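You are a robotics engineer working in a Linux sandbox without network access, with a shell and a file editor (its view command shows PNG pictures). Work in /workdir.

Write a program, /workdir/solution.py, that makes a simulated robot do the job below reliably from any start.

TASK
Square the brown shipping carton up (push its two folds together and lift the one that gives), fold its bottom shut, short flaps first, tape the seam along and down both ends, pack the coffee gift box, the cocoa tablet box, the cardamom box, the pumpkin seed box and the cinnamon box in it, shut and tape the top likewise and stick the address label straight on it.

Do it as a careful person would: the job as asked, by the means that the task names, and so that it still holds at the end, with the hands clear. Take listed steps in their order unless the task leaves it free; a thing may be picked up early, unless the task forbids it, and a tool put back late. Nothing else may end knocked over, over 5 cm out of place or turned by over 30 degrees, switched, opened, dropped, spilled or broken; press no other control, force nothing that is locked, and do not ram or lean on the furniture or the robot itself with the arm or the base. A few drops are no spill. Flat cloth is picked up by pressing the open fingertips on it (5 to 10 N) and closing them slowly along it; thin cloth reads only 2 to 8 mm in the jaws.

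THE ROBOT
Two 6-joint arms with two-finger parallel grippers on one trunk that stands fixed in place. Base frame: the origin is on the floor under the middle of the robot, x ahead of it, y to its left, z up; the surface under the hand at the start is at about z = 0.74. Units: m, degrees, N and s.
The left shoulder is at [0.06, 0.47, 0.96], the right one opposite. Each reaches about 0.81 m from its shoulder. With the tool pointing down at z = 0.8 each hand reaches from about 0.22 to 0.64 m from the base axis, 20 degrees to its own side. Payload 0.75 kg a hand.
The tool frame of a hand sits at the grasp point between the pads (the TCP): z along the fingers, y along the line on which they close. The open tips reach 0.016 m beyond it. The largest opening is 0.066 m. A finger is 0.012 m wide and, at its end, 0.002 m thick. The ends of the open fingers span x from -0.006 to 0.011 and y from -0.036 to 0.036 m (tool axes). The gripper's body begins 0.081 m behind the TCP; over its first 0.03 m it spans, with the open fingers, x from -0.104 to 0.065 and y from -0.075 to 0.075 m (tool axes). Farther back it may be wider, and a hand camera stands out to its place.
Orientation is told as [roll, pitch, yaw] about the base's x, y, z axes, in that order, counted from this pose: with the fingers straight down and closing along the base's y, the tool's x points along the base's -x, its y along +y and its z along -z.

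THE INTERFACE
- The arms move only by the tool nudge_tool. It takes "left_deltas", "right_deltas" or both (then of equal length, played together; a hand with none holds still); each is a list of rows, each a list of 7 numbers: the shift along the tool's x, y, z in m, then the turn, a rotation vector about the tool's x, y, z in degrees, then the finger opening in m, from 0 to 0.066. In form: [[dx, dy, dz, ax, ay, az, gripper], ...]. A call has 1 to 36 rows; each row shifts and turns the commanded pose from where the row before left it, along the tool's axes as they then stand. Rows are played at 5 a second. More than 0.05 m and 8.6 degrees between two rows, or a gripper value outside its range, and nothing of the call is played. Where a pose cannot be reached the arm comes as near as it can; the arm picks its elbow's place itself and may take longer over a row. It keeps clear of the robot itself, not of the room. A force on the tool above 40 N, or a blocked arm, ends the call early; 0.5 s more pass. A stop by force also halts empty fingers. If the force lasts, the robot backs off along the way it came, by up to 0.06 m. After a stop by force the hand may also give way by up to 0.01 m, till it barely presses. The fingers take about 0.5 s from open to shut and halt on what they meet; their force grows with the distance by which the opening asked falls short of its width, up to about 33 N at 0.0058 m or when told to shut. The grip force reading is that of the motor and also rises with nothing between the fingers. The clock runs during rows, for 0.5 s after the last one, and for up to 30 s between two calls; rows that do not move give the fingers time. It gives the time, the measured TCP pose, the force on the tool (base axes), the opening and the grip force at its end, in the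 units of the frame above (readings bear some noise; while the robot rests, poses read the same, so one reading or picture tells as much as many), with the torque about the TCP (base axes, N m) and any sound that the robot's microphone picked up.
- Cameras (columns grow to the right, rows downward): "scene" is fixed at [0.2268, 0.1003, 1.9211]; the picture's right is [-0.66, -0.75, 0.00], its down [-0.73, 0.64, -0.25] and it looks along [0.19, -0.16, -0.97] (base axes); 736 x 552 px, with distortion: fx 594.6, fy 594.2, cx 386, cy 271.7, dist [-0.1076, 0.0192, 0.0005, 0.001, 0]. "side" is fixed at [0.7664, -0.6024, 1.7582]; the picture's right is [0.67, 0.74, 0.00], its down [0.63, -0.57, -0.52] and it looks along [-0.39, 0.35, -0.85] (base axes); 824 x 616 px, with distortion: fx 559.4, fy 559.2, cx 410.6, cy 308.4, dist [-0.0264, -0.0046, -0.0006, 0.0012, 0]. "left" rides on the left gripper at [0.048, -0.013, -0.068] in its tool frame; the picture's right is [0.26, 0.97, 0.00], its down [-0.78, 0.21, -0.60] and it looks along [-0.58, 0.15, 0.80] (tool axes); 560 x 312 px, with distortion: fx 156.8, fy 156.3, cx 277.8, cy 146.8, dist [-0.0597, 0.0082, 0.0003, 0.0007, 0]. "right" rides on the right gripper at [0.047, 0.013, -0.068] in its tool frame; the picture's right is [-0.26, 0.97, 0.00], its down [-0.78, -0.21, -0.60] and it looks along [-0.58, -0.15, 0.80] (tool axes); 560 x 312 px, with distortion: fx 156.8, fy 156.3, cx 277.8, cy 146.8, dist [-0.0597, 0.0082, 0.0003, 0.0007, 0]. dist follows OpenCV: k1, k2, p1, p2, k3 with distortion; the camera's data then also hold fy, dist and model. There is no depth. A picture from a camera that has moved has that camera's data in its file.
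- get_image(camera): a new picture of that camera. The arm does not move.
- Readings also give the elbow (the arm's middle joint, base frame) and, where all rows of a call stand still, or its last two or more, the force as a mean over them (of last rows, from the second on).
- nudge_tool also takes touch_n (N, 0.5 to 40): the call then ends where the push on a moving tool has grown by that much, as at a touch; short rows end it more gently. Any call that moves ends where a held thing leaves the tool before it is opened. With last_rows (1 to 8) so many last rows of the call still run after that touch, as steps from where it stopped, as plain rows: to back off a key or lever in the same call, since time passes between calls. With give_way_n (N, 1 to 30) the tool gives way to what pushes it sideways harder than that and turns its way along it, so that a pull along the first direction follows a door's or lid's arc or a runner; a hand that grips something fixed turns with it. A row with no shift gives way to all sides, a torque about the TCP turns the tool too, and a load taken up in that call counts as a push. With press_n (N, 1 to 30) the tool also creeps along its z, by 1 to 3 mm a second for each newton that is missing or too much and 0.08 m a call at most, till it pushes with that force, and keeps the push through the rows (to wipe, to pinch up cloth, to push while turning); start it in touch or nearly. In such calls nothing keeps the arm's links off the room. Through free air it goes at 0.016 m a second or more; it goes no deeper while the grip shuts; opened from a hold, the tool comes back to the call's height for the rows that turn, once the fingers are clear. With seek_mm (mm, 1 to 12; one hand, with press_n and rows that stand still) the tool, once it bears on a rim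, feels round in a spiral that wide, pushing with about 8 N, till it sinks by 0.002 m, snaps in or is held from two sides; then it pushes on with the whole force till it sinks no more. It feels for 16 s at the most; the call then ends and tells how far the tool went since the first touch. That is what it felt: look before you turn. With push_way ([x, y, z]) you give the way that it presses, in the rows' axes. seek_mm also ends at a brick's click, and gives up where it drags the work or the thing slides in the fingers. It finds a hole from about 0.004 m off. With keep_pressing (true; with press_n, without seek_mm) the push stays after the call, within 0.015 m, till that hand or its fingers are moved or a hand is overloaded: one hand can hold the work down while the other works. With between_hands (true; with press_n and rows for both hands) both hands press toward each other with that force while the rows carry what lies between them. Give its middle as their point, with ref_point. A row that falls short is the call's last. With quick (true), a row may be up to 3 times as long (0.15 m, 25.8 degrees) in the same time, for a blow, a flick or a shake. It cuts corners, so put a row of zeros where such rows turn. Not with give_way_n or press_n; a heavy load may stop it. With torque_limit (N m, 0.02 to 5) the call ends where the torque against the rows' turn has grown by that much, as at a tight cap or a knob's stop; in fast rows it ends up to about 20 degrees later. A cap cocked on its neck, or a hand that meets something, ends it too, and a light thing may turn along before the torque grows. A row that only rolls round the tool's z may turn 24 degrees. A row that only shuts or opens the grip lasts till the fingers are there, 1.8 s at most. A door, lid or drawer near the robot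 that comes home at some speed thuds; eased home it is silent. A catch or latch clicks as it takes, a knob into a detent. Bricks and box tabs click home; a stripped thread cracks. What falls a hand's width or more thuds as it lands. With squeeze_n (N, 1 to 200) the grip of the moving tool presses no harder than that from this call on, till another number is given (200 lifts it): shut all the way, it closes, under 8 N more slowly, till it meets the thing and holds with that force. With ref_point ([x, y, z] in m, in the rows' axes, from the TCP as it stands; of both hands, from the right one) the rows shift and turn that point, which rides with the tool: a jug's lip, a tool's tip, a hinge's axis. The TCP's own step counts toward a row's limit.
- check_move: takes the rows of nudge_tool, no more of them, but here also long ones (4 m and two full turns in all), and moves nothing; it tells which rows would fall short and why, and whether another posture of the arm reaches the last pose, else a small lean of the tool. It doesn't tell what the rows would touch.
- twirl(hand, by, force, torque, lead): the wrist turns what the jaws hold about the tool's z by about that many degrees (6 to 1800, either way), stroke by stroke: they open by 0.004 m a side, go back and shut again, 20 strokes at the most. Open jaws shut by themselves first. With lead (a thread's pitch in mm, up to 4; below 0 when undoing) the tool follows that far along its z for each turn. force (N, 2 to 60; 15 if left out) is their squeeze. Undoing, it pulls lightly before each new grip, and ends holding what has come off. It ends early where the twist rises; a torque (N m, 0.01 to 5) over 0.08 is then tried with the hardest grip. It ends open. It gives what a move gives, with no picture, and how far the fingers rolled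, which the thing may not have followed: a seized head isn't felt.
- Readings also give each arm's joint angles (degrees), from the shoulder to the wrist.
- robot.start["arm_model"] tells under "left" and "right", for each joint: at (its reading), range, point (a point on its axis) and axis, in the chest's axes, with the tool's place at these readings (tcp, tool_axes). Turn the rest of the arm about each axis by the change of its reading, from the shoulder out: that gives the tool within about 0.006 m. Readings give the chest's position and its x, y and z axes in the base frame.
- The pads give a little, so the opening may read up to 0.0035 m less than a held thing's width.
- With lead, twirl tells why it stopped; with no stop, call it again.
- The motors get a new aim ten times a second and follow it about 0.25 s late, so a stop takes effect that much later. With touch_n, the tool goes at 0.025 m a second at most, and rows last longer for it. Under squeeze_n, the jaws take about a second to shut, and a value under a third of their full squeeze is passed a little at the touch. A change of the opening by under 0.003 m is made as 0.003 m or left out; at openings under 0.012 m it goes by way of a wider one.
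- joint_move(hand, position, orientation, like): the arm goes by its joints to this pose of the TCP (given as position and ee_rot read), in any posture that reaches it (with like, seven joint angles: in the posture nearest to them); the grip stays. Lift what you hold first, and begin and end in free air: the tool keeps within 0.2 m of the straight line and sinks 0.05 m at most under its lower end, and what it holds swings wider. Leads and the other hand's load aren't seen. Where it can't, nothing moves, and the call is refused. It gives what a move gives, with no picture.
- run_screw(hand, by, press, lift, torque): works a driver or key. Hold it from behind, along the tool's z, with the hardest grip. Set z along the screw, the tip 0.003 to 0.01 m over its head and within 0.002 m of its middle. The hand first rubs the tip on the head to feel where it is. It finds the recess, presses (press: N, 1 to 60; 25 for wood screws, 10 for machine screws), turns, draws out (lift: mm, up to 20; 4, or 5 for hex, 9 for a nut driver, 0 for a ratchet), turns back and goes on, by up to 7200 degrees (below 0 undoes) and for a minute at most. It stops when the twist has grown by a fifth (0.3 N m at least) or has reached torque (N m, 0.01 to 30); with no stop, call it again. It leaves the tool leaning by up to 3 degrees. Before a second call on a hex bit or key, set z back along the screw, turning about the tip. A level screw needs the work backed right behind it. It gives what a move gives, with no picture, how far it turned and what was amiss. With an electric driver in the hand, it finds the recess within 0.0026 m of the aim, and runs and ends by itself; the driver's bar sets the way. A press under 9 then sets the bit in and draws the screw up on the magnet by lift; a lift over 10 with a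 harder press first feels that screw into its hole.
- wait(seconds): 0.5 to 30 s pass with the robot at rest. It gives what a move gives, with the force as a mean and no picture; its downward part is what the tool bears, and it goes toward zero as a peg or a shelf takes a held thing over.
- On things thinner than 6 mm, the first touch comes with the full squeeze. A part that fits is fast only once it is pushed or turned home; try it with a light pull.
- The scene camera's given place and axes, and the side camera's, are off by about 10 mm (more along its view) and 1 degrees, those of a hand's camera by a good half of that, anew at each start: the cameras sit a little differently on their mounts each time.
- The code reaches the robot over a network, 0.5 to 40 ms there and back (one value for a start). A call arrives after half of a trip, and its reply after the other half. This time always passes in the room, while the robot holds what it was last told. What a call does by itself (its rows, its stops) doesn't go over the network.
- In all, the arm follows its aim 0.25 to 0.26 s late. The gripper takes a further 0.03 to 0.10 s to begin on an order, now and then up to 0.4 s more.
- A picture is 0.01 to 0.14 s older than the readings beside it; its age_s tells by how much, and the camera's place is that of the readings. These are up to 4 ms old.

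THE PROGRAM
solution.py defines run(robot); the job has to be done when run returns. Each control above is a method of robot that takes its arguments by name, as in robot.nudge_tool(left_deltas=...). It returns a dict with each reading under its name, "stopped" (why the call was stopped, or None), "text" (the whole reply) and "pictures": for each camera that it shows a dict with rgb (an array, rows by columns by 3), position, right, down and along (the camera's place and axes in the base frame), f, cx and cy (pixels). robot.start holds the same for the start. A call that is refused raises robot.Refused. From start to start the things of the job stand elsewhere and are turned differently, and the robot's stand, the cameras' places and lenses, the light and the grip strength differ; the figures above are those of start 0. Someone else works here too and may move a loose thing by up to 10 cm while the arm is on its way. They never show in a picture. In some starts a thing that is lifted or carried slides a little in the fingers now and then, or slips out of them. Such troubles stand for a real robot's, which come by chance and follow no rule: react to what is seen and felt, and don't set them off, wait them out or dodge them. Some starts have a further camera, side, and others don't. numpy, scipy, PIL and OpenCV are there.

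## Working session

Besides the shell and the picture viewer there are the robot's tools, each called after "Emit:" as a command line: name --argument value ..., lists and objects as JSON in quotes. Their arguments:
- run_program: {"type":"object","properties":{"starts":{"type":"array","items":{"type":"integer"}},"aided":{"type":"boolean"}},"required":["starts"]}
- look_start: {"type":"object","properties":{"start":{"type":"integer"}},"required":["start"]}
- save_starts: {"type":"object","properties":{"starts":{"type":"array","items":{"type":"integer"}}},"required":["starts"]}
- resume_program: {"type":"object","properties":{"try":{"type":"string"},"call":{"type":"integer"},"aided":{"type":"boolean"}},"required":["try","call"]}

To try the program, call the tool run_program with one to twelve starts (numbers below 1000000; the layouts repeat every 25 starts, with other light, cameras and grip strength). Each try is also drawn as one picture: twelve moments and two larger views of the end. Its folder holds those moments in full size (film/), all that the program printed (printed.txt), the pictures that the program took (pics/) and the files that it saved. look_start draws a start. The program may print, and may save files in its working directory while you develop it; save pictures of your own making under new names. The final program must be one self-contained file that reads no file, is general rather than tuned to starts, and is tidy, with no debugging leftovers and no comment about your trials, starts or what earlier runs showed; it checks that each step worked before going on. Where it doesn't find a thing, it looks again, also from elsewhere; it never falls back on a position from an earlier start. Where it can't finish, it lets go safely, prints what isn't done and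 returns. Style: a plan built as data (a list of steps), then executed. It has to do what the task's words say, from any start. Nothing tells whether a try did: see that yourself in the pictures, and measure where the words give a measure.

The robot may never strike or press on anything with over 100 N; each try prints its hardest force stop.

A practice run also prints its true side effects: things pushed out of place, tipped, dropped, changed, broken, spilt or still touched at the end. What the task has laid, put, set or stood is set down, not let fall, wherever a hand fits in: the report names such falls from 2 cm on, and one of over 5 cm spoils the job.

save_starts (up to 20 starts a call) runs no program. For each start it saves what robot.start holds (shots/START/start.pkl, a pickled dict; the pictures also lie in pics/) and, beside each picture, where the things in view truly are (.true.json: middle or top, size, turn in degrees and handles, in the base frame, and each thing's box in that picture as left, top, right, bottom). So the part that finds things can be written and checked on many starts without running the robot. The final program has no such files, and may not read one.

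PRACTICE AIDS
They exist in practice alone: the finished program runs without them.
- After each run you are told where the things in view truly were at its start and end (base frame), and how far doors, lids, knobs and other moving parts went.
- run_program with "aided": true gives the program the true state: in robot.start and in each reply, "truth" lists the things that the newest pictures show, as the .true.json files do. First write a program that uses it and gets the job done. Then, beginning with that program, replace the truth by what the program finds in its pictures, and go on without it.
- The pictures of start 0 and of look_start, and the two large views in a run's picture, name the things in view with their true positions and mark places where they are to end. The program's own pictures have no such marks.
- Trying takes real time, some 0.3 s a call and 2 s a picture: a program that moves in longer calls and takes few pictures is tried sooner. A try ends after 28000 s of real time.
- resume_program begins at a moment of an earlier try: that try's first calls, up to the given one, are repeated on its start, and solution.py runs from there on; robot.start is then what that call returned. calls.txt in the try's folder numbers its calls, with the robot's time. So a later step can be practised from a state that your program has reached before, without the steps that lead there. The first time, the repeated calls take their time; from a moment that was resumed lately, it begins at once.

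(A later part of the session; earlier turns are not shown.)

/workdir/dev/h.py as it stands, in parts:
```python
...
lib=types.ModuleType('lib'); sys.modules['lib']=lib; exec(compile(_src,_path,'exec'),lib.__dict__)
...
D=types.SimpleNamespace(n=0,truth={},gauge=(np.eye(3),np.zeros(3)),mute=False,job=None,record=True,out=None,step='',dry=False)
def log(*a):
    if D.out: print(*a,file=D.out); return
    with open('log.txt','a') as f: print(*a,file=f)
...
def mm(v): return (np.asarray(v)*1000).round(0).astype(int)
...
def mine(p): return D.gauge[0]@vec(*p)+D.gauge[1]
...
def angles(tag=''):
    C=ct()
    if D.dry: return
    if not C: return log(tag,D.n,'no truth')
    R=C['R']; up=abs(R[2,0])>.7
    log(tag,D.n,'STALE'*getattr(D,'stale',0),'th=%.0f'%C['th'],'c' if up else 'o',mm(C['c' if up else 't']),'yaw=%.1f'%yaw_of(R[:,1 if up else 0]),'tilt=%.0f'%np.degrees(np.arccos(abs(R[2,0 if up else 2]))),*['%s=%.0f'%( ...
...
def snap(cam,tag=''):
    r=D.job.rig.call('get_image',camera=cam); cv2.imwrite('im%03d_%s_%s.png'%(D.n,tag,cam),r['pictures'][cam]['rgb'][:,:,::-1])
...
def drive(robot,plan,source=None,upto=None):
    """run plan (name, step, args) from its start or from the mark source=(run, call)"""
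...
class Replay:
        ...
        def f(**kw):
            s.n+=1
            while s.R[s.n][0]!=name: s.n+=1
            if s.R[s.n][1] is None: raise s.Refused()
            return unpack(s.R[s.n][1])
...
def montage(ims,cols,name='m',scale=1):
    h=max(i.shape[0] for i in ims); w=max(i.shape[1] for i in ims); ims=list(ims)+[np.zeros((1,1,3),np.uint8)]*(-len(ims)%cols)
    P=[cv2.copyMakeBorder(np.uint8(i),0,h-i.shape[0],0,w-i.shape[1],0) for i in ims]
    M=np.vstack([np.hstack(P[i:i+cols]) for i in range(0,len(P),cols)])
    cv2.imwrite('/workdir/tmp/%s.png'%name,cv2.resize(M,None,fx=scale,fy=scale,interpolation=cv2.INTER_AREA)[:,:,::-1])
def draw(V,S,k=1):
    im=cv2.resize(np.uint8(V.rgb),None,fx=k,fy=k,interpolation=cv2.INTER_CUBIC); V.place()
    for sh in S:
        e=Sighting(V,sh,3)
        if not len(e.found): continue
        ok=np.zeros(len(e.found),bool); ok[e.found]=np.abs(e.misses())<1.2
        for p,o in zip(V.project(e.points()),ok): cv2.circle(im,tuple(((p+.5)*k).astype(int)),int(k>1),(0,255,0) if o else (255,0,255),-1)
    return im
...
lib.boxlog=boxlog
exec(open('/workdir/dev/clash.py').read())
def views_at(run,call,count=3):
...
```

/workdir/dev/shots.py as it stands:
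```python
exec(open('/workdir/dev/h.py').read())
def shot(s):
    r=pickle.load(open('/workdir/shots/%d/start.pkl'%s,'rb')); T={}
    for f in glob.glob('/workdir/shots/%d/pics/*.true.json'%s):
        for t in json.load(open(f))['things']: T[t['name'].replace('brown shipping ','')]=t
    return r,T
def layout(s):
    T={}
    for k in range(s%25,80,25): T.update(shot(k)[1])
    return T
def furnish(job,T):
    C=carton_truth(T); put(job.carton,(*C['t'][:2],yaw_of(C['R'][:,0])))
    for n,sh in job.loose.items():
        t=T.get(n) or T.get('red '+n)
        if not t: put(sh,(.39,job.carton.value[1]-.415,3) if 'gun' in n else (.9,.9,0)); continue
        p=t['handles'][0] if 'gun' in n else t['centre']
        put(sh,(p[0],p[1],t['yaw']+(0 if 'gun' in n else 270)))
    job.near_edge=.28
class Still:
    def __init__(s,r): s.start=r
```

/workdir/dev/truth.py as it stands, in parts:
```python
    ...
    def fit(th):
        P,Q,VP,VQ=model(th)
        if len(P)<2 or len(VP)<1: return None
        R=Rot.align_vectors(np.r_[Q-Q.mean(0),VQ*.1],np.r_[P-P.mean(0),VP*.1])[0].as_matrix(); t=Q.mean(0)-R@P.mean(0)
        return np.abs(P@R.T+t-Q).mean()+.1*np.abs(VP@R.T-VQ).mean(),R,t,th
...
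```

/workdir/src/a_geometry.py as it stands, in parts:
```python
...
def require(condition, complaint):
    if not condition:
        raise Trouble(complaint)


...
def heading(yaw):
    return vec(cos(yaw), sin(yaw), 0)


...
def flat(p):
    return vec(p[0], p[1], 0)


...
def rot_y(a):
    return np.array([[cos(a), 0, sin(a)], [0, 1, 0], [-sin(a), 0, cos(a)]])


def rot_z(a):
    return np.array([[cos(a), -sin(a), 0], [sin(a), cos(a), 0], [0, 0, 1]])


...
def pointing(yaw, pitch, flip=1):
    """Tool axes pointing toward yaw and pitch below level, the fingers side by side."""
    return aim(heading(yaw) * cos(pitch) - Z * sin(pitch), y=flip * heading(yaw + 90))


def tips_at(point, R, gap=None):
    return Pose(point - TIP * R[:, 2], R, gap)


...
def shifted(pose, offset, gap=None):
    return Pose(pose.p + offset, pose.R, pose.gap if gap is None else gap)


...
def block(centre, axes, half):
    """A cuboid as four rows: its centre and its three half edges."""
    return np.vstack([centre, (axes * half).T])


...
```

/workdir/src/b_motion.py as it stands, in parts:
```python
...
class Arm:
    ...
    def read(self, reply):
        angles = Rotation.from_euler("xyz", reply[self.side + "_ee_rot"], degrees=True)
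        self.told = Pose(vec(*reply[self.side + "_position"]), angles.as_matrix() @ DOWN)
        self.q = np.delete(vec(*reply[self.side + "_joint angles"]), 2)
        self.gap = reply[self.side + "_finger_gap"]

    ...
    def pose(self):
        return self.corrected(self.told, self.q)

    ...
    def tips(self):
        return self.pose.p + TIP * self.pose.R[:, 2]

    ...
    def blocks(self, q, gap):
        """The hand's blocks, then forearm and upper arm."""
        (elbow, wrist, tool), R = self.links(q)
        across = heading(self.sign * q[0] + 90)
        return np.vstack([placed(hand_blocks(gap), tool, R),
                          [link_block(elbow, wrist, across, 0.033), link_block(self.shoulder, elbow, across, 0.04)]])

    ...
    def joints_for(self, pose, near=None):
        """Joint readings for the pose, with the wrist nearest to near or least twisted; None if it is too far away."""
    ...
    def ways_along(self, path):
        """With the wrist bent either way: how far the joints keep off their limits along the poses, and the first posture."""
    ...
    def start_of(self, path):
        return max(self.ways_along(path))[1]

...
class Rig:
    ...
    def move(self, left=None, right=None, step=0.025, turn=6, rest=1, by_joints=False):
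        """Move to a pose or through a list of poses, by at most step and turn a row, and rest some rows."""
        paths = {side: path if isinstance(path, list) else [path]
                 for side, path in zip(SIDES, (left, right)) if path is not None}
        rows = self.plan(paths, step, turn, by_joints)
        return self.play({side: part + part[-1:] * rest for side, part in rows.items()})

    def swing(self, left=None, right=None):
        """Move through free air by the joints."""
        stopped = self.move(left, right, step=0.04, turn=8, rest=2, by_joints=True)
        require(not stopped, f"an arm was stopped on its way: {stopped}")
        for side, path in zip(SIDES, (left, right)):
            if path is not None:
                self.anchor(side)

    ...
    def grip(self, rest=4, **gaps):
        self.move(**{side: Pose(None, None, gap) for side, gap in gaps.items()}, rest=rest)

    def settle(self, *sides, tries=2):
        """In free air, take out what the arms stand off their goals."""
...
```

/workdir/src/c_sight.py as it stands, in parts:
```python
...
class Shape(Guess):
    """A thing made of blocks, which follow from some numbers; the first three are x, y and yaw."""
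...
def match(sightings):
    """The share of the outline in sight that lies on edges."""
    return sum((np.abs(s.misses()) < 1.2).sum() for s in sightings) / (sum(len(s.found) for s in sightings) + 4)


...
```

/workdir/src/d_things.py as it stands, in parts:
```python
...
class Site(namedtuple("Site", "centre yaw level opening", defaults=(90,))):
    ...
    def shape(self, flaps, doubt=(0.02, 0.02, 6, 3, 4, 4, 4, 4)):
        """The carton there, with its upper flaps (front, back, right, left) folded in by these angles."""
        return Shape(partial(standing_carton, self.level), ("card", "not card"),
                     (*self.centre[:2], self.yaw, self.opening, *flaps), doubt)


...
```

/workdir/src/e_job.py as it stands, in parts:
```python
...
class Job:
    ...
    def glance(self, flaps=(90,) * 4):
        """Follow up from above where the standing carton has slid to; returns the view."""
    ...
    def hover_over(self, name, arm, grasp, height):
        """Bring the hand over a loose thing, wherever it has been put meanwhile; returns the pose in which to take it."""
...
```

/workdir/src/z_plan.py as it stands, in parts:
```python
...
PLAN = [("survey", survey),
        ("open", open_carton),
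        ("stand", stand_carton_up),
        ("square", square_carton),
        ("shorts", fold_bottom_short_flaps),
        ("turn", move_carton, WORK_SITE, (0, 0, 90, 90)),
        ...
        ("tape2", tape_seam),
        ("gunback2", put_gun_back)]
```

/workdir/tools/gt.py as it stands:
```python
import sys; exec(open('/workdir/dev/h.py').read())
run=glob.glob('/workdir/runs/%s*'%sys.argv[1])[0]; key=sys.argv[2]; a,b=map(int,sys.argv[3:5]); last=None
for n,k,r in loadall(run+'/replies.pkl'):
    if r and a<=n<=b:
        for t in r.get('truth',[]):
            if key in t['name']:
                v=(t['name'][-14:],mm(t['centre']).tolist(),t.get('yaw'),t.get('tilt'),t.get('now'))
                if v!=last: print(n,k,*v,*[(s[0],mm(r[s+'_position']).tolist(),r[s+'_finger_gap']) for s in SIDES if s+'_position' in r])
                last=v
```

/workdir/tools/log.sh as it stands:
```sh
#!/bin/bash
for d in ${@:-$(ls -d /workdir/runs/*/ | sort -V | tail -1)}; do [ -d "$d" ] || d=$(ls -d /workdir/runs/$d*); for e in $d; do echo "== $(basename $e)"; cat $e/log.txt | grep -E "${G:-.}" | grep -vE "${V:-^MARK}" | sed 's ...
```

Emit:
resume_program --try "077_start4" --call 381 --aided true

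```text
start 4: the program ran to its end; ended at 915 s after 3 calls; force stops 0; side effects: none; picture: runs/078_start4/film.png
truly, at the start (base frame, m): coffee gift box middle [0.336, 0.305, 0.76], turned -80.0 degrees; brown shipping carton inside top [0.326, 0.098, 0.828], turned -66.0 degrees; cocoa tablet box middle [0.325, 0.413, 0.758], turned -176.0 degrees; cardamom box middle [0.34, 0.523, 0.755], turned 69.0 degrees; pumpkin seed box middle [0.53, -0.422, 0.756], turned -112.0 degrees; cinnamon box middle [0.395, -0.424, 0.754], turned -87.0 degrees; address label middle [0.6, 0.354, 0.815], turned -110.0 degrees; brown shipping carton left top flap middle [0.435, 0.185, 0.749], turned to 0.0 degrees (shut 90.0, open 0.0); brown shipping carton left wall middle [0.353, 0.148, 0.749], turned to 2.0 degrees (shut 90.0, open 0.0); brown shipping carton front top flap middle [0.453, 0.154, 0.742], turned to 0.0 degrees (shut 90.0, open 0.0); brown shipping carton left bottom flap middle [0.271, 0.112, 0.749], turned to 0.0 degrees (shut 90.0, open 0.0); brown shipping carton back bottom flap middle [0.35, -0.077, 0.752], turned to 0.0 degrees (shut 90.0, open 0.0); brown shipping carton right bottom flap middle [0.367, -0.108, 0.745], turned to -0.0 degrees (shut 90.0, open 0.0); brown shipping carton front bottom flap middle [0.281, 0.078, 0.742], turned to 0.0 degrees (shut 90.0, open 0.0); brown shipping carton back wall middle [0.436, -0.039, 0.752], turned to 178.0 degrees (shut 90.0, open 0.0); label feeder middle [0.624, 0.345, 0.777], turned -110.0 degrees
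truly, at the end (base frame, m): brown shipping carton middle [0.367, -0.121, 0.792], turned 157.0 degrees; cardamom box middle [0.384, 0.01, 0.762], turned 67.0 degrees; address label middle [0.6, 0.354, 0.815], turned -110.0 degrees; label feeder middle [0.624, 0.345, 0.777], turned -110.0 degrees; brown shipping carton back wall middle [0.442, 0.036, 0.792], turned to 88.0 degrees (shut 90.0, open 0.0); brown shipping carton back top flap middle [0.425, -0.003, 0.843], turned to 90.2 degrees (shut 90.0, open 0.0); carton leaflet middle [0.767, 0.038, 0.873], turned -91.0 degrees; brown shipping carton right top flap middle [0.332, -0.012, 0.839], turned to 90.0 degrees (shut 90.0, open 0.0); brown shipping carton right wall middle [0.293, 0.006, 0.792], turned to 92.0 degrees (shut 90.0, open 0.0)
truly, parts that move: brown shipping carton left top flap turns from 90 (shut) to 0 (open) degrees: 0 at the start, 0 to 107.2 on the way, 90 at the end; brown shipping carton left wall turns from 90 (shut) to 0 (open) degrees: 2 at the start, 2 to 92 on the way, 92 at the end; brown shipping carton front top flap turns from 90 (shut) to 0 (open) degrees: 0 at the start, -6.4 to 90.3 on the way, 90.2 at the end; brown shipping carton left bottom flap turns from 90 (shut) to 0 (open) degrees: 0 at the start, 0 to 89.8 on the way, 89.7 at the end; brown shipping carton back bottom flap turns from 90 (shut) to 0 (open) degrees: 0 at the start, 0 to 90 on the way, 90 at the end; brown shipping carton right bottom flap turns from 90 (shut) to 0 (open) degrees: -0 at the start, -0 to 89.8 on the way, 89.7 at the end; brown shipping carton front bottom flap turns from 90 (shut) to 0 (open) degrees: 0 at the start, 0 to 90 on the way, 90 at the end; brown shipping carton back wall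 turns from 90 (shut) to 0 (open) degrees: 178 at the start, 88 to 178 on the way, 88 at the end
```

```bash
cd /workdir; V=xx W=200 tools/log.sh; python - <<'EOF'
exec(open('/workdir/dev/h.py').read())
F=sorted(glob.glob('/workdir/runs/078*/im*.png')); print(F)
montage([cv2.resize(cv2.imread(f)[:,:,::-1],None,fx=1.3,fy=1.3,interpolation=cv2.INTER_CUBIC) for f in F],2)
EOF
```

```text
== 078_start4
MARK 381 look
[0.5993 0.3566 160.6153] {'name': 'address label', 'centre': [0.6, 0.354, 0.815], 'size': [0.076, 0.114, 0.0], 'yaw': -110.0, 'tilt': 0, 'foot_top_z': [0.814, 0.816]}
TROUBLE 384 look the left arm cannot reach [0.49 0.4 0.82]
at 384 th=92 c [408 -41 792] yaw=-23.1 bb=90 bt=90 rt=90 lag [-2 -2 -5] [3 2 0]
MARK 384 trouble
['/workdir/runs/078_start4/im384_a_left.png']
```

View /workdir/tmp/m.png

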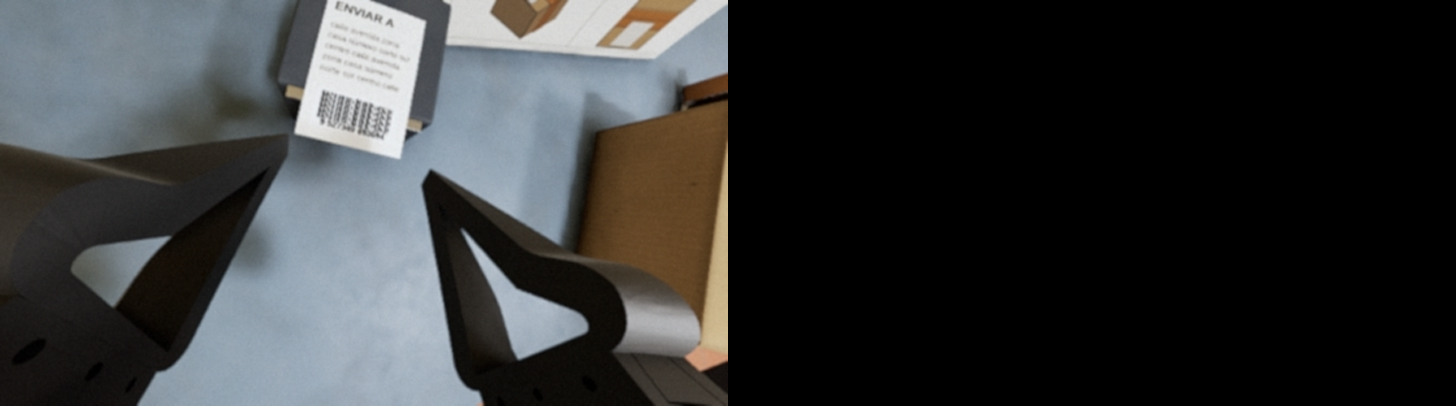

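```bash
cd /workdir; cat > src/j_label.py <<'EOF'


# --------------------------------------------------------------------------- the label

LABEL_LENGTH, LABEL_BITE = 0.114, 0.013


def pinching_label(point, yaw, pitch, gap=0):
    """The fingertips one above the other at the point, pointing toward yaw."""
    return tips_at(point, aim(heading(yaw) * cos(pitch) - Z * sin(pitch), y=SIDE * Z), gap)


def label_end(label):
    return label.blocks[0, 0] + (LABEL_LENGTH / 2 - LABEL_BITE) * heading(label.yaw)


def take_label(job):
    rig, arm, label = job.rig, job.rig.left, job.loose["address label"]
    job.hover_over("address label", arm, lambda shape: tips_at(label_end(shape), pointing(shape.yaw + 180, 55, -1), OPEN), 0.06)
    back, grasp = heading(label.yaw), pinching_label(label_end(label), label.yaw + 180, 20, 0.03)
    ready = shifted(grasp, 0.035 * back)
    rig.swing(left=[arm.start_of([shifted(ready, 0.06 * Z), ready, grasp])])
    rig.move(left=ready)
    rig.settle("left")
    rig.move(left=grasp, step=0.008)
    rig.settle("left")
    labellog('at')
    rig.grip(left=0)
    labellog('shut'); snap('left')
    rig.move(left=shifted(grasp, 0.02 * back + 0.02 * Z, 0), step=0.004)
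    labellog('peel'); snap('left')
    rig.move(left=shifted(grasp, 0.06 * back + 0.07 * Z, 0), step=0.006)
    labellog('off'); snap('left')
    rig.move(left=shifted(grasp, 0.08 * back + 0.16 * Z, 0), step=0.012)
    labellog('up'); snap('left'); snap('scene')
SIDE = 1
EOF
python - <<'EOF'
p='/workdir/dev/h.py'; s=open(p).read()
s=s.replace("exec(open('/workdir/dev/clash.py').read())","""def labellog(tag):
    if D.dry: return
    t=D.truth.get('address label'); f=D.truth.get('label feeder'); a=D.job.rig.left; site=D.job.site; M=np.array([site.along,site.across,Z])
    if t: c=mine(t['centre']); log('  label',tag,D.n,'hand',mm((c-a.tips)@a.pose.R),'site',mm(M@(c-site.at(0,0,LONG_HINGE))),'yaw',t['yaw'],'tilt',t['tilt'],'z',t['foot_top_z'],'size',t['size'],'feeder',f and (mm(f['centre'][:2]),f['yaw']),'gap',a.gap,'lag',mm(a.lag),mm(D.job.rig.right.lag))
    else: log('  label',tag,'unseen')
lib.labellog=labellog
exec(open('/workdir/dev/clash.py').read())""")
open(p,'w').write(s)
EOF
cat > tmp/p.py <<'EOF'
exec(open('/workdir/dev/shots.py').read())
L=Arm('left'); site=WORK_SITE._replace(level=ON_BOTTOM)
for side in (1,-1):
    lib.SIDE=side; print('side',side)
    for s in (0,1,2,4,5,6,7,13,16,17,22):
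        job=Job(Still(shot(s)[0])); furnish(job,layout(s)); label=job.loose['address label']; back=heading(label.yaw)
        g=pinching_label(label_end(label),label.yaw+180,20,.03)
        path=[shifted(g,.035*back+.06*Z),shifted(g,.035*back),g,shifted(g,.08*back+.16*Z)]
        m,P=max(L.ways_along(path)); q=vec(*P.q); o=[]
        for x in path: q=L.joints_for(x,q); o.append(q.round().astype(int))
        print(s,round(label.yaw),'%.0f'%m,*o)
    for p in (25,35,45):
        path=[pinching_label(site.at(.044,.041,LONG_HINGE+h),site.yaw+180,p) for h in (.12,0)]
        print(p,[(round(m),vec(*P.q).round().astype(int),L.joints_for(path[1],vec(*P.q)).round().astype(int)) for m,P in L.ways_along(path)])
EOF
python tmp/p.py
```

```text
side 1
0 180 51 [  47   27  120 -117   51   59] [  47   37  118 -122   55   68] [  44   39  113 -124   52   66] [ 53   8 124 -99  50  38]
1 177 37 [  28   34  105   44  -35 -119] [  28   43  104   38  -41 -111] [  26   46   95   39  -36 -115] [  31   15  113   62  -30 -138]
2 199 55 [  39   20  134 -110   59   65] [  39   33  132 -116   63   76] [  34   34  128 -120   60   74] [ 48  -1 136 -91  60  41]
4 160 47 [  4  19 137 -20 -47 -81] [  4  32 135 -18 -58 -86] [  6  34 128 -17 -53 -85] [  1  -7 143 -37 -30 -64]
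5 180 50 [ 12  21 133  16 -45 -97] [ 12  33 131  14 -55 -94] [ 11  35 124  13 -50 -95] [  14   -4  139   29  -28 -111]
6 208 58 [ 43  38  96 -88  63  40] [ 43  47  94 -92  62  48] [ 39  48  90 -94  60  46] [ 48  25  97 -79  68  27]
7 180 50 [  42   31  112 -119   46   55] [  42   40  110 -125   50   64] [  39   43  103 -125   46   61] [  47   13  117 -102   45   36]
13 172 39 [  52   18  140   53  -55 -109] [ 52  32 138  48 -63 -98] [  48   33  133   44  -59 -101] [  60   -7  143   77  -50 -136]
16 145 53 [  5  25 124 -42 -45 -69] [  5  36 122 -37 -52 -76] [  8  38 115 -36 -47 -74] [  1   4 130 -62 -37 -47]
17 151 53 [  6  24 127 -33 -44 -74] [  6  35 125 -28 -52 -80] [  8  37 118 -27 -48 -78] [  2   1 133 -51 -33 -53]
22 189 40 [  32   19  138   50  -54 -109] [ 32  32 136  45 -61 -99] [  28   34  130   42  -57 -101] [  39   -5  141   73  -47 -135]
25 [(62, array([ 67,  19, 106, -92,  39,  25]), array([  67,   34,  108, -113,   43,   52])), (20, array([  67,   19,  106,   88,  -39, -155]), array([  67,   34,  108,   67,  -43, -128]))]
35 [(80, array([ 65,  18, 100, -68,  37,   1]), array([ 65,  31, 105, -95,  34,  33])), (-4, array([  65,   18,  100,  112,  -37, -179]), array([  65,   31,  105,   85,  -34, -147]))]
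45 [(85, array([ 63,  19,  93, -45,  41, -22]), array([ 63,  30, 100, -67,  30,   5])), (-10, array([ 63,  19,  93, 135, -41, 158]), array([  63,   30,  100,  113,  -30, -175]))]
side -1
0 180 50 [ 47  27 120  63 -51  59] [ 47  37 118  58 -55  68] [ 44  39 113  56 -52  66] [ 53   8 124  81 -50  38]
1 177 64 [ 28  34 105  44 -35  61] [ 28  43 104  38 -41  69] [ 26  46  95  39 -36  65] [ 31  15 113  62 -30  42]
2 199 42 [ 39  20 134  70 -59  65] [ 39  33 132  64 -63  76] [ 34  34 128  60 -60  74] [ 48  -1 136  89 -60  41]
4 160 47 [  4  19 137 -20 -47  99] [  4  32 135 -18 -58  94] [  6  34 128 -17 -53  95] [  1  -7 143 -37 -30 116]
5 180 50 [ 12  21 133  16 -45  83] [ 12  33 131  14 -55  86] [ 11  35 124  13 -50  85] [ 14  -4 139  29 -28  69]
6 208 37 [ 43  38  96  92 -63  40] [ 43  47  94  88 -62  48] [ 39  48  90  86 -60  46] [ 48  25  97 101 -68  27]
7 180 55 [ 42  31 112  61 -46  55] [ 42  40 110  55 -50  64] [ 39  43 103  55 -46  61] [ 47  13 117  78 -45  36]
13 172 42 [ 52  18 140  53 -55  71] [ 52  32 138  48 -63  82] [ 48  33 133  44 -59  79] [ 60  -7 143  77 -50  44]
16 145 42 [  5  25 124 -42 -45 111] [  5  36 122 -37 -52 104] [  8  38 115 -36 -47 106] [  1   4 130 -62 -37 133]
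17 151 48 [  6  24 127 -33 -44 106] [  6  35 125 -28 -52 100] [  8  37 118 -27 -48 102] [  2   1 133 -51 -33 127]
22 189 44 [ 32  19 138  50 -54  71] [ 32  32 136  45 -61  81] [ 28  34 130  42 -57  79] [ 39  -5 141  73 -47  45]
25 [(20, array([  67,   19,  106,  -92,   39, -155]), array([  67,   34,  108, -113,   43, -128])), (62, array([ 67,  19, 106,  88, -39,  25]), array([ 67,  34, 108,  67, -43,  52]))]
35 [(-4, array([  65,   18,  100,  -68,   37, -179]), array([  65,   31,  105,  -95,   34, -147])), (63, array([ 65,  18, 100, 112, -37,   1]), array([ 65,  31, 105,  85, -34,  33]))]
45 [(-10, array([ 63,  19,  93, -45,  41, 158]), array([  63,   30,  100,  -67,   30, -175])), (40, array([ 63,  19,  93, 135, -41, -22]), array([ 63,  30, 100, 113, -30,   5]))]
```

```bash
cd /workdir; sed -i 's/y=SIDE \* Z/y=-Z/; /^SIDE = 1/d' src/j_label.py; cat > solution.py <<'EOF'
exec(open('/workdir/dev/h.py').read())
def park(job): job.rig.swing(right=PARKED)
def side(job):
    job.rig.swing(right=Pose(vec(.42,.0,.95),pointing(75,5,-1),OPEN)); snap('right')
def run(robot):
    drive(robot,[('park',park),('take',take_label),('side',side)],('077_start4',381))
EOF
```

```text
(no output)
```

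Emit:
resume_program --try "077_start4" --call 381 --aided true

```text
start 4: the program ran to its end; ended at 939 s after 20 calls; force stops 0; side effects: enc label is still touched; picture: runs/079_start4/film.png
truly, at the start (base frame, m): coffee gift box middle [0.336, 0.305, 0.76], turned -80.0 degrees; brown shipping carton inside top [0.326, 0.098, 0.828], turned -66.0 degrees; cocoa tablet box middle [0.325, 0.413, 0.758], turned -176.0 degrees; cardamom box middle [0.34, 0.523, 0.755], turned 69.0 degrees; pumpkin seed box middle [0.53, -0.422, 0.756], turned -112.0 degrees; cinnamon box middle [0.395, -0.424, 0.754], turned -87.0 degrees; address label middle [0.6, 0.354, 0.815], turned -110.0 degrees; brown shipping carton left top flap middle [0.435, 0.185, 0.749], turned to 0.0 degrees (shut 90.0, open 0.0); brown shipping carton left wall middle [0.353, 0.148, 0.749], turned to 2.0 degrees (shut 90.0, open 0.0); brown shipping carton front top flap middle [0.453, 0.154, 0.742], turned to 0.0 degrees (shut 90.0, open 0.0); brown shipping carton left bottom flap middle [0.271, 0.112, 0.749], turned to 0.0 degrees (shut 90.0, open 0.0); brown shipping carton back bottom flap middle [0.35, -0.077, 0.752], turned to 0.0 degrees (shut 90.0, open 0.0); brown shipping carton right bottom flap middle [0.367, -0.108, 0.745], turned to -0.0 degrees (shut 90.0, open 0.0); brown shipping carton front bottom flap middle [0.281, 0.078, 0.742], turned to 0.0 degrees (shut 90.0, open 0.0); brown shipping carton back wall middle [0.436, -0.039, 0.752], turned to 178.0 degrees (shut 90.0, open 0.0); label feeder middle [0.624, 0.345, 0.777], turned -110.0 degrees
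truly, at the end (base frame, m): brown shipping carton middle [0.367, -0.121, 0.792], turned 157.0 degrees; address label middle [0.517, 0.387, 0.957], turned -110.0 degrees; brown shipping carton back top flap middle [0.425, -0.003, 0.843], turned to 90.2 degrees (shut 90.0, open 0.0); brown shipping carton front top flap middle [0.384, -0.081, 0.843], turned to 90.2 degrees (shut 90.0, open 0.0); brown shipping carton right top flap middle [0.332, -0.012, 0.839], turned to 90.0 degrees (shut 90.0, open 0.0); brown shipping carton left top flap middle [0.477, -0.072, 0.839], turned to 90.0 degrees (shut 90.0, open 0.0); brown shipping carton back wall middle [0.442, 0.036, 0.792], turned to 88.0 degrees (shut 90.0, open 0.0); brown shipping carton right wall middle [0.293, 0.006, 0.792], turned to 92.0 degrees (shut 90.0, open 0.0); brown shipping carton left wall middle [0.516, -0.091, 0.792], turned to 92.0 degrees (shut 90.0, open 0.0); label feeder middle [0.624, 0.345, 0.777], turned -110.0 degrees; red tape gun middle [0.456, -0.243, 0.769], turned 19.0 degrees; carton leaflet middle [0.767, 0.038, 0.873], turned -91.0 degrees
truly, parts that move: brown shipping carton left top flap turns from 90 (shut) to 0 (open) degrees: 0 at the start, 0 to 90 on the way, 90 at the end; brown shipping carton left wall turns from 90 (shut) to 0 (open) degrees: 2 at the start, 2 to 92 on the way, 92 at the end; brown shipping carton front top flap turns from 90 (shut) to 0 (open) degrees: 0 at the start, 0 to 90.2 on the way, 90.2 at the end; brown shipping carton left bottom flap turns from 90 (shut) to 0 (open) degrees: 0 at the start, 0 to 0 on the way, 0 at the end; brown shipping carton back bottom flap turns from 90 (shut) to 0 (open) degrees: 0 at the start, 0 to 0 on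 the way, 0 at the end; brown shipping carton right bottom flap turns from 90 (shut) to 0 (open) degrees: -0 at the start, -0 to -0 on the way, -0 at the end; brown shipping carton front bottom flap turns from 90 (shut) to 0 (open) degrees: 0 at the start, 0 to 0 on the way, 0 at the end; brown shipping carton back wall turns from 90 (shut) to 0 (open) degrees: 178 at the start, 88 to 178 on the way, 88 at the end
```

```bash
cd /workdir; V=xx W=200 tools/log.sh; cat > tools/ims.py <<'EOF'
import sys; exec(open('/workdir/dev/h.py').read())
d=sorted(glob.glob('/workdir/runs/*'))[-1] if len(sys.argv)<2 or sys.argv[1]=='-' else glob.glob('/workdir/runs/%s*'%sys.argv[1])[0]
F=sorted(glob.glob(d+'/'+(sys.argv[2] if len(sys.argv)>2 else 'im*.png'))); print([os.path.basename(f) for f in F])
I=[cv2.imread(f)[:,:,::-1] for f in F]
I=[i if i.shape[1]<=560 else i[120:432,100:660] for i in I]
montage(I,2)
EOF
python tools/ims.py
```

```text
== 079_start4
MARK 381 park
done 0s 382 STALE th=92 c [408 -41 792] yaw=-23.1 bt=90 ft=90 lt=90 rt=90 lag [-2 0 3] [3 1 1]
MARK 382 take
 over 386 addr [598 356] 160 err [-2 -1] -0.0 match 0.94
 label at 390 hand [-3 -15 43] site [-23 441 -29] yaw -110.0 tilt 0 z [0.814, 0.816] size [0.076, 0.114, 0.0] feeder (array([624, 345]), -110.0) gap 0.0301 lag [0 -1 1] [2 2 -1]
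 label shut 391 hand [-3 -17 41] site [-24 441 -23] yaw -110.0 tilt 0 z [0.815, 0.827] size [0.076, 0.114, 0.0] feeder (array([624, 345]), -110.0) gap 0.0 lag [2 -2 4] [2 2 -1]
 label peel 393 hand [-2 -11 43] site [-1 440 -16] yaw -110.0 tilt 13 z [0.815, 0.841] size [0.076, 0.114, 0.0] feeder (array([624, 345]), -110.0) gap 0.0 lag [0 0 -2] [2 2 -1]
 label off 395 hand [-3 7 43] site [45 436 19] yaw -110.0 tilt 35 z [0.834, 0.893] size [0.076, 0.114, 0.0] feeder (array([624, 345]), -110.0) gap 0.0 lag [0 0 -1] [2 2 -1]
 label up 397 hand [-2 7 42] site [67 434 111] yaw -110.0 tilt 34 z [0.926, 0.984] size [0.076, 0.114, 0.0] feeder (array([624, 345]), -110.0) gap 0.0 lag [-1 1 1] [2 3 -1]
done 0s 399 th=92 c [408 -41 792] yaw=-23.1 bt=90 lag [-1 1 1] [2 3 -1]
MARK 399 side
done 0s 401 th=92 c [408 -41 792] yaw=-23.1 bt=90 ft=90 lt=90 rt=90 lag [0 1 3] [-2 2 1]
MARK 401 end
['im392__left.png', 'im394__left.png', 'im396__left.png', 'im398__left.png', 'im399__scene.png', 'im401__right.png']
```

View /workdir/tmp/m.png

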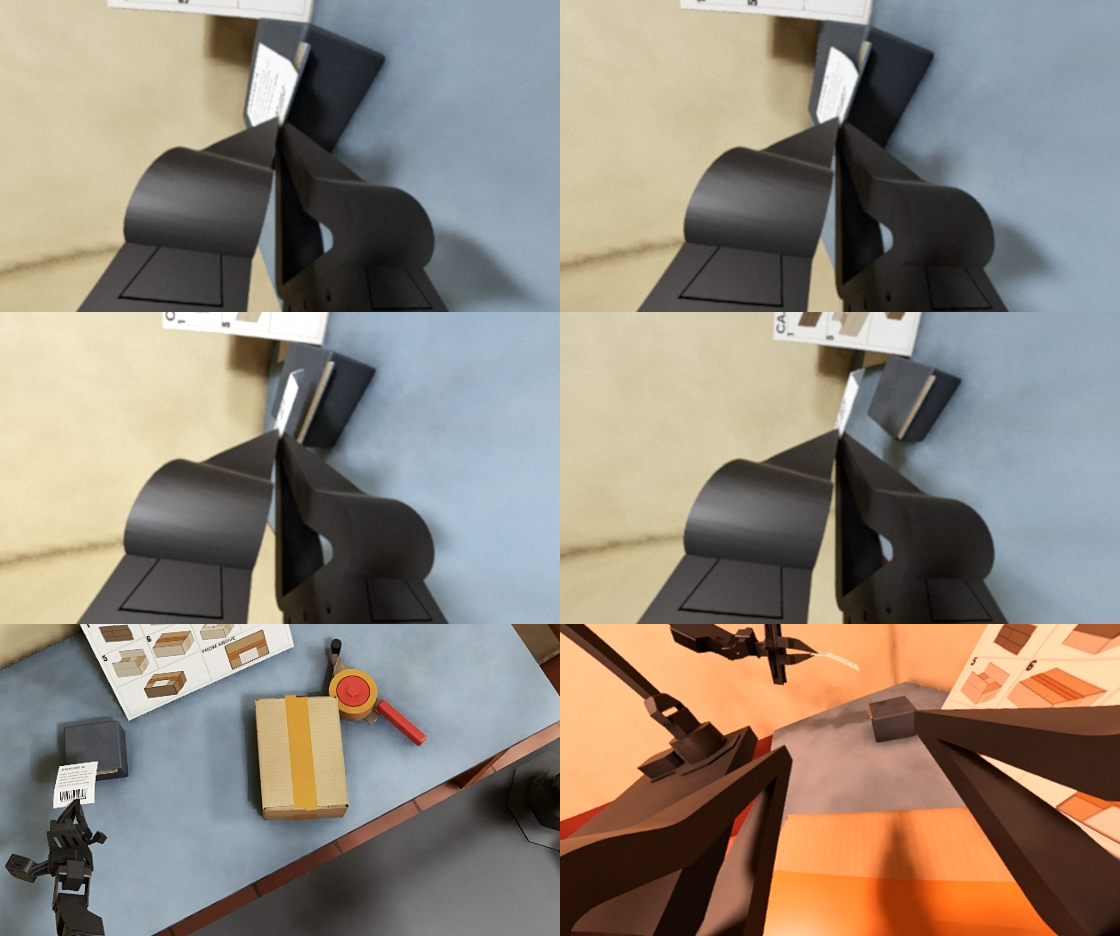

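```bash
cd /workdir; python tools/gt.py 079 gun 381 401; python tools/gt.py 077 gun 377 381; python - <<'EOF'
p='/workdir/src/j_label.py'; s=open(p).read()
a=s.index("    labellog('shut')")
s=s[:a]+'''    rig.move(left=[shifted(grasp, drawn * back + up * Z, 0) for drawn, up in ((0.02, 0.02), (0.06, 0.07))], step=0.005)
    rig.move(left=shifted(grasp, 0.08 * back + 0.16 * Z, 0), step=0.015)
    labellog('up')


def sloping_label(z, x, y, yaw, slope):
    """The label, from the point at which it is pinched."""
    axes = rot_z(yaw) @ rot_y(slope)
    return block(vec(x, y, z) + (LABEL_LENGTH / 2 - LABEL_BITE) * axes[:, 0], axes, (LABEL_LENGTH / 2, 0.038, 0.0002))[None]


def rubbing(site, along, across, up):
    return tips_at(site.at(along, across, LONG_HINGE + SHEET / 2 + up), pointing(site.yaw - 90, 58), 0)


def stick_label(job):
    """Lay the label down beside the seam, free end first, and rub it on."""
    rig, arm, site = job.rig, job.rig.left, job.site
    free, yaw, offset = LABEL_LENGTH - LABEL_BITE, site.yaw - 180, 0 * Z

    def laying(slope, up=0, back=0, gap=0):
        point = site.at(free * cos(slope) - LABEL_LENGTH / 2 + back, LABEL_ACROSS, LONG_HINGE + 0.004 + free * sin(slope) + up)
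        return pinching_label(point - offset, yaw, 28, gap)

    rig.move(left=shifted(laying(39), 0.05 * Z + 0.1 * site.across), step=0.02, turn=5)
    rig.move(left=laying(39, 0.025))
    rig.settle("left")
    view = job.glance()
    label = Shape(partial(sloping_label, arm.tips[2]), ("white", "not white"), (*arm.tips[:2], yaw, 39), (0.008, 0.008, 8, 3))
    sightings = fit([(view, label)], [label], (12, 6, 3))
    log('held', mm(label.centre - flat(arm.tips)), label.value[2:] - (yaw, 0), match(sightings)); cv2.imwrite('im_held.png', draw(view, [label])[:, :, ::-1])
    labellog('held')
    require(match(sightings) > 0.4, "the label is not between the fingers")
    site, offset = job.site, label.centre - flat(arm.tips)
    yaw += site.yaw - 180 - label.yaw
    rig.move(left=laying(39, 0.015), step=0.006)
    rig.settle("left")
    labellog('aimed')
    for slope in (39, 33, 25, 15, 5, 0):
        rig.move(left=laying(slope), step=0.004)
        labellog(slope)
    snap('left'); snap('scene')
    rig.swing(right=rubbing(site, -0.048, LABEL_ACROSS, 0.06))
    rig.move(right=[rubbing(site, -0.048, LABEL_ACROSS, -0.008), rubbing(site, 0.015, LABEL_ACROSS, -0.008)], step=0.006)
    labellog('rubbed'); angles(); snap('left')
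    rig.grip(left=0.008)
    labellog('open'); snap('left')
    rig.move(left=laying(0, 0.003, 0.03, 0.008), step=0.003)
    labellog('drawn'); angles(); snap('left')
    rig.move(left=laying(0, 0.06, 0.06, 0.008))
    rig.move(right=rubbing(site, 0.053, LABEL_ACROSS, -0.008), step=0.006)
    rig.move(right=rubbing(site, 0.053, LABEL_ACROSS, 0.1))
    labellog('end'); angles(); snap('left')
    rig.swing(PARKED, PARKED)
    snap('scene')
'''
s=s.replace("LABEL_LENGTH, LABEL_BITE = 0.114, 0.013","LABEL_LENGTH, LABEL_BITE, LABEL_ACROSS = 0.114, 0.013, 0.04")
open(p,'w').write(s)
p='/workdir/src/z_plan.py'; s=open(p).read()
s=s.replace('''("gunback2", put_gun_back)]''','''("gunback2", put_gun_back),
        ("address", take_label),
        ("stick", stick_label)]''')
open(p,'w').write(s)
EOF
cat > solution.py <<'EOF'
exec(open('/workdir/dev/h.py').read())
def run(robot):
    drive(robot,PLAN[-1:],('079_start4',399))
EOF
```

```text
400 nudge_tool red tape gun [456, -243, 769] 19.0 0 None ('l', [472, 422, 992], 0.0) ('r', [418, 1, 958], 0.0657)
377 nudge_tool red tape gun [481, -318, 963] 19.0 90 None ('l', [164, 620, 1086], 0.066) ('r', [447, -332, 999], 0.0217)
378 nudge_tool red tape gun [451, -244, 796] 18.0 11 None ('l', [163, 620, 1086], 0.066) ('r', [415, -277, 806], 0.0217)
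379 nudge_tool red tape gun [446, -246, 769] 18.0 0 None ('l', [163, 620, 1086], 0.066) ('r', [408, -280, 769], 0.0217)
380 nudge_tool red tape gun [446, -246, 769] 19.0 0 None ('l', [163, 620, 1086], 0.066) ('r', [408, -279, 769], 0.0546)
```

Emit:
resume_program --try "079_start4" --call 399 --aided true

```text
start 4: the program ran to its end; ended at 982 s after 28 calls; force stops 0; side effects: none; picture: runs/080_start4/film.png
truly, at the start (base frame, m): coffee gift box middle [0.336, 0.305, 0.76], turned -80.0 degrees; brown shipping carton inside top [0.326, 0.098, 0.828], turned -66.0 degrees; cocoa tablet box middle [0.325, 0.413, 0.758], turned -176.0 degrees; cardamom box middle [0.34, 0.523, 0.755], turned 69.0 degrees; pumpkin seed box middle [0.53, -0.422, 0.756], turned -112.0 degrees; cinnamon box middle [0.395, -0.424, 0.754], turned -87.0 degrees; address label middle [0.6, 0.354, 0.815], turned -110.0 degrees; brown shipping carton left top flap middle [0.435, 0.185, 0.749], turned to 0.0 degrees (shut 90.0, open 0.0); brown shipping carton left wall middle [0.353, 0.148, 0.749], turned to 2.0 degrees (shut 90.0, open 0.0); brown shipping carton front top flap middle [0.453, 0.154, 0.742], turned to 0.0 degrees (shut 90.0, open 0.0); brown shipping carton left bottom flap middle [0.271, 0.112, 0.749], turned to 0.0 degrees (shut 90.0, open 0.0); brown shipping carton back bottom flap middle [0.35, -0.077, 0.752], turned to 0.0 degrees (shut 90.0, open 0.0); brown shipping carton right bottom flap middle [0.367, -0.108, 0.745], turned to -0.0 degrees (shut 90.0, open 0.0); brown shipping carton front bottom flap middle [0.281, 0.078, 0.742], turned to 0.0 degrees (shut 90.0, open 0.0); brown shipping carton back wall middle [0.436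, -0.039, 0.752], turned to 178.0 degrees (shut 90.0, open 0.0); label feeder middle [0.624, 0.345, 0.777], turned -110.0 degrees
truly, at the end (base frame, m): brown shipping carton middle [0.356, -0.115, 0.792], turned 158.0 degrees; address label middle [0.405, 0.0, 0.845], turned -111.0 degrees
truly, parts that move: brown shipping carton left top flap turns from 90 (shut) to 0 (open) degrees: 0 at the start, 0 to 90 on the way, 89.9 at the end; brown shipping carton left wall turns from 90 (shut) to 0 (open) degrees: 2 at the start, 2 to 92 on the way, 91.9 at the end; brown shipping carton front top flap turns from 90 (shut) to 0 (open) degrees: 0 at the start, 0 to 90.2 on the way, 90.1 at the end; brown shipping carton left bottom flap turns from 90 (shut) to 0 (open) degrees: 0 at the start, 0 to 0 on the way, 0 at the end; brown shipping carton back bottom flap turns from 90 (shut) to 0 (open) degrees: 0 at the start, 0 to 0 on the way, 0 at the end; brown shipping carton right bottom flap turns from 90 (shut) to 0 (open) degrees: -0 at the start, -0 to -0 on the way, -0 at the end; brown shipping carton front bottom flap turns from 90 (shut) to 0 (open) degrees: 0 at the start, 0 to 0 on the way, 0 at the end; brown shipping carton back wall turns from 90 (shut) to 0 (open) degrees: 178 at the start, 88 to 178 on the way, 88.1 at the end
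```

```bash
cd /workdir; V=xx W=200 tools/log.sh | sed 's/size \[[^]]*\] feeder.*) gap/gap/'; python tools/ims.py
```

```text
== 080_start4
MARK 399 stick
 seen 404 [406 -40] [157 88 90 90 90 90] err [-2 1] yaw 0.3 th -4.4 match 0.89
held [1 3 0] [0.4023 38.0433] 0.9487179487179487
 label held 404 hand [-3 5 42] site [-14 44 67] yaw -113.0 tilt 41 z [0.876, 0.946] gap 0.0 lag [-1 0 -1] [1 3 0]
 label aimed 406 hand [-3 6 41] site [-13 40 57] yaw -113.0 tilt 41 z [0.866, 0.936] gap 0.0 lag [0 0 -1] [1 3 0]
 label 39 407 hand [-3 6 42] site [-15 39 43] yaw -113.0 tilt 42 z [0.852, 0.922] gap 0.0 lag [0 -1 0] [1 3 0]
 label 33 408 hand [-3 5 42] site [-10 39 36] yaw -113.0 tilt 41 z [0.845, 0.915] gap 0.0 lag [1 -2 1] [1 3 0]
 label 25 409 hand [-3 -2 43] site [-8 38 29] yaw -113.0 tilt 32 z [0.845, 0.902] gap 0.0 lag [1 -2 0] [1 3 0]
 label 15 410 hand [-3 -11 42] site [-4 38 21] yaw -113.0 tilt 21 z [0.845, 0.886] gap 0.0 lag [0 -2 1] [1 3 0]
 label 5 411 hand [-2 -20 40] site [-4 37 13] yaw -113.0 tilt 6 z [0.845, 0.869] gap 0.0 lag [1 -2 1] [1 3 0]
 label 0 412 hand [-2 -22 39] site [-4 37 9] yaw -113.0 tilt 0 z [0.844, 0.862] gap 0.0 lag [1 -2 4] [1 3 0]
 label rubbed 416 hand [-2 -22 39] site [-4 37 9] yaw -113.0 tilt 0 z [0.844, 0.862] gap 0.0 lag [1 -2 3] [10 -1 9]
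 416 th=92 c [408 -40 792] yaw=-23.1 bt=90 ft=90 lt=90 rt=90 lag [1 -2 3] [10 -1 9]
 label open 418 hand [-3 -23 38] site [-3 38 6] yaw -113.0 tilt 0 z [0.844, 0.855] gap 0.0081 lag [0 -2 0] [6 1 9]
 label drawn 420 hand [-2 -34 66] site [-2 37 2] yaw -113.0 tilt 0 z [0.845, 0.848] gap 0.0081 lag [-1 -1 -4] [5 2 9]
 420 th=92 c [408 -40 792] yaw=-23.2 bt=90 ft=90 lt=90 rt=90 lag [-1 -1 -4] [5 2 9]
 label end 424 hand [-3 12 106] site [14 38 1] yaw -111.0 tilt 0 z [0.845, 0.846] gap 0.0081 lag [0 -1 -3] [-2 2 -8]
 424 th=92 c [394 -34 792] yaw=-21.3 bt=90 ft=90 lt=90 rt=90 lag [0 -1 -3] [-2 2 -8]
done 1s 427 STALE th=92 c [394 -34 792] yaw=-21.3 bt=90 ft=90 lt=90 rt=90 lag [0 0 2] [4 2 2]
MARK 427 end
['im413__left.png', 'im414__scene.png', 'im417__left.png', 'im419__left.png', 'im421__left.png', 'im425__left.png', 'im427__scene.png', 'im_held.png']
```

View /workdir/tmp/m.png

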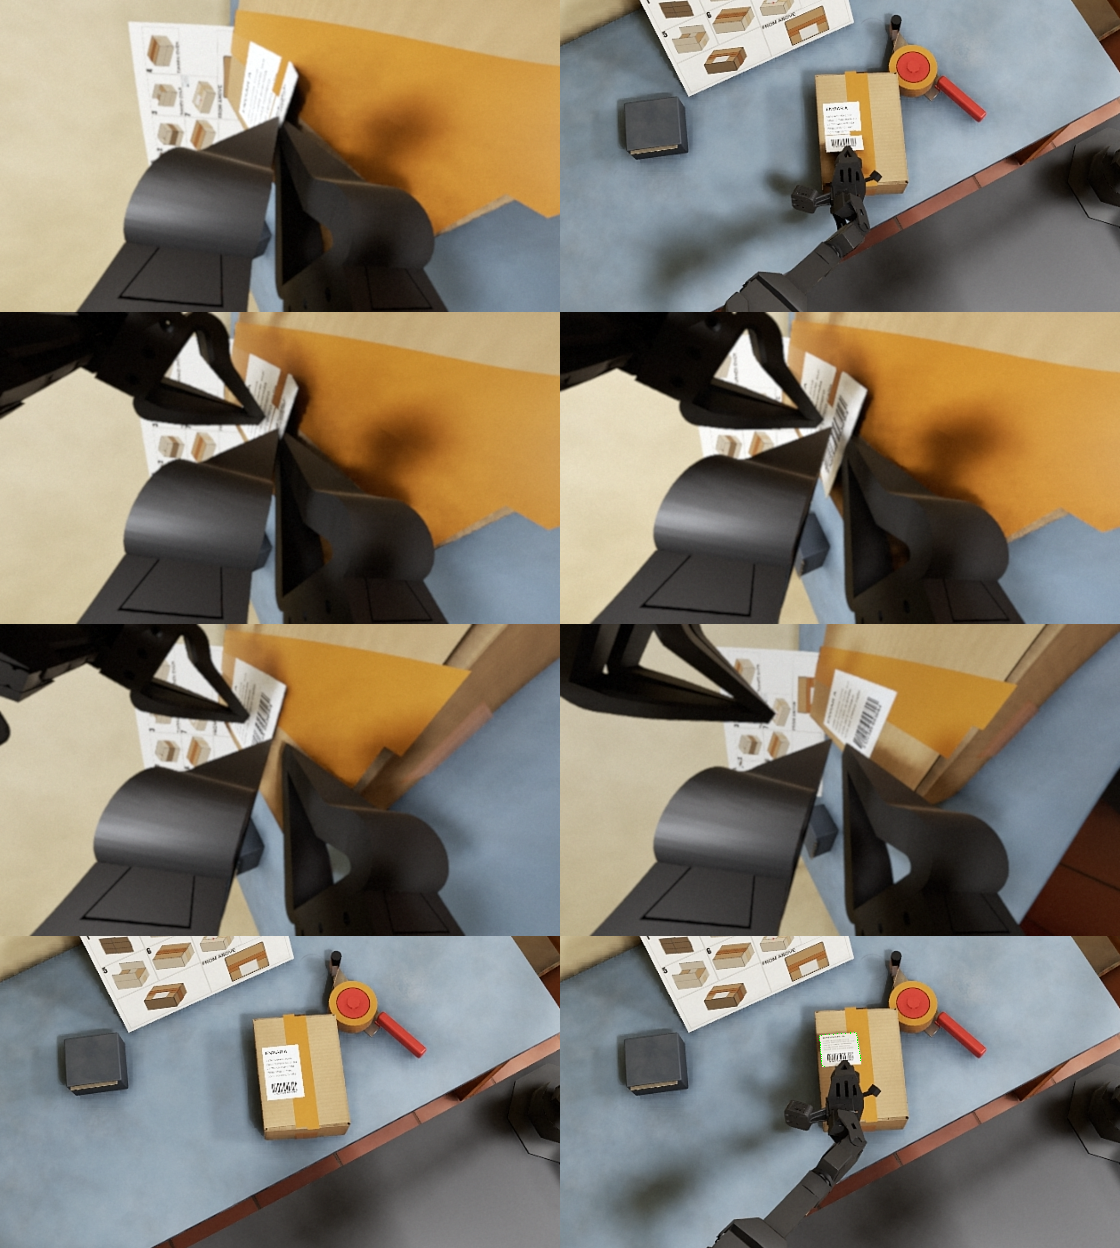

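```bash
cd /workdir; cat > solution.py <<'EOF'
exec(open('/workdir/dev/h.py').read())
def ends(job):
    rig=job.rig; job.glance(); site=job.site
    P=tips_at(site.at(.165,.075,.03),aim(-.8*site.across-.55*Z-.2*site.along,x=site.along),OPEN)
    rig.swing(left=[shifted(P,.12*Z),P]); snap('left'); rig.swing(left=[shifted(P,.12*Z),PARKED])
    P=tips_at(site.at(-.19,-.03,.09),aim(.8*site.across-.55*Z-.1*site.along,x=-site.along),OPEN)
    rig.swing(right=rig.right.start_of([P])); snap('right'); rig.swing(right=PARKED); snap('scene')
def run(robot):
    drive(robot,[('ends',ends)],('080_start4',427))
EOF
```

```text
(no output)
```

Emit:
resume_program --try "080_start4" --call 427 --aided true

```text
start 4: the program ran to its end; ended at 1006 s after 8 calls; force stops 0; side effects: none; picture: runs/081_start4/film.png
truly, at the start (base frame, m): coffee gift box middle [0.336, 0.305, 0.76], turned -80.0 degrees; brown shipping carton inside top [0.326, 0.098, 0.828], turned -66.0 degrees; cocoa tablet box middle [0.325, 0.413, 0.758], turned -176.0 degrees; cardamom box middle [0.34, 0.523, 0.755], turned 69.0 degrees; pumpkin seed box middle [0.53, -0.422, 0.756], turned -112.0 degrees; cinnamon box middle [0.395, -0.424, 0.754], turned -87.0 degrees; address label middle [0.6, 0.354, 0.815], turned -110.0 degrees; brown shipping carton left top flap middle [0.435, 0.185, 0.749], turned to 0.0 degrees (shut 90.0, open 0.0); brown shipping carton left wall middle [0.353, 0.148, 0.749], turned to 2.0 degrees (shut 90.0, open 0.0); brown shipping carton front top flap middle [0.453, 0.154, 0.742], turned to 0.0 degrees (shut 90.0, open 0.0); brown shipping carton left bottom flap middle [0.271, 0.112, 0.749], turned to 0.0 degrees (shut 90.0, open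 0.0); brown shipping carton back bottom flap middle [0.35, -0.077, 0.752], turned to 0.0 degrees (shut 90.0, open 0.0); brown shipping carton right bottom flap middle [0.367, -0.108, 0.745], turned to -0.0 degrees (shut 90.0, open 0.0); brown shipping carton front bottom flap middle [0.281, 0.078, 0.742], turned to 0.0 degrees (shut 90.0, open 0.0); brown shipping carton back wall middle [0.436, -0.039, 0.752], turned to 178.0 degrees (shut 90.0, open 0.0); label feeder middle [0.624, 0.345, 0.777], turned -110.0 degrees
truly, at the end (base frame, m): brown shipping carton middle [0.356, -0.115, 0.792], turned 158.0 degrees; address label middle [0.405, 0.0, 0.845], turned -111.0 degrees
truly, parts that move: brown shipping carton left top flap turns from 90 (shut) to 0 (open) degrees: 0 at the start, 0 to 90 on the way, 89.9 at the end; brown shipping carton left wall turns from 90 (shut) to 0 (open) degrees: 2 at the start, 2 to 92 on the way, 91.9 at the end; brown shipping carton front top flap turns from 90 (shut) to 0 (open) degrees: 0 at the start, 0 to 90.2 on the way, 90.1 at the end; brown shipping carton left bottom flap turns from 90 (shut) to 0 (open) degrees: 0 at the start, 0 to 0 on the way, 0 at the end; brown shipping carton back bottom flap turns from 90 (shut) to 0 (open) degrees: 0 at the start, 0 to 0 on the way, 0 at the end; brown shipping carton right bottom flap turns from 90 (shut) to 0 (open) degrees: -0 at the start, -0 to -0 on the way, -0 at the end; brown shipping carton front bottom flap turns from 90 (shut) to 0 (open) degrees: 0 at the start, 0 to 0 on the way, 0 at the end; brown shipping carton back wall turns from 90 (shut) to 0 (open) degrees: 178 at the start, 88 to 178 on the way, 88.1 at the end
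```

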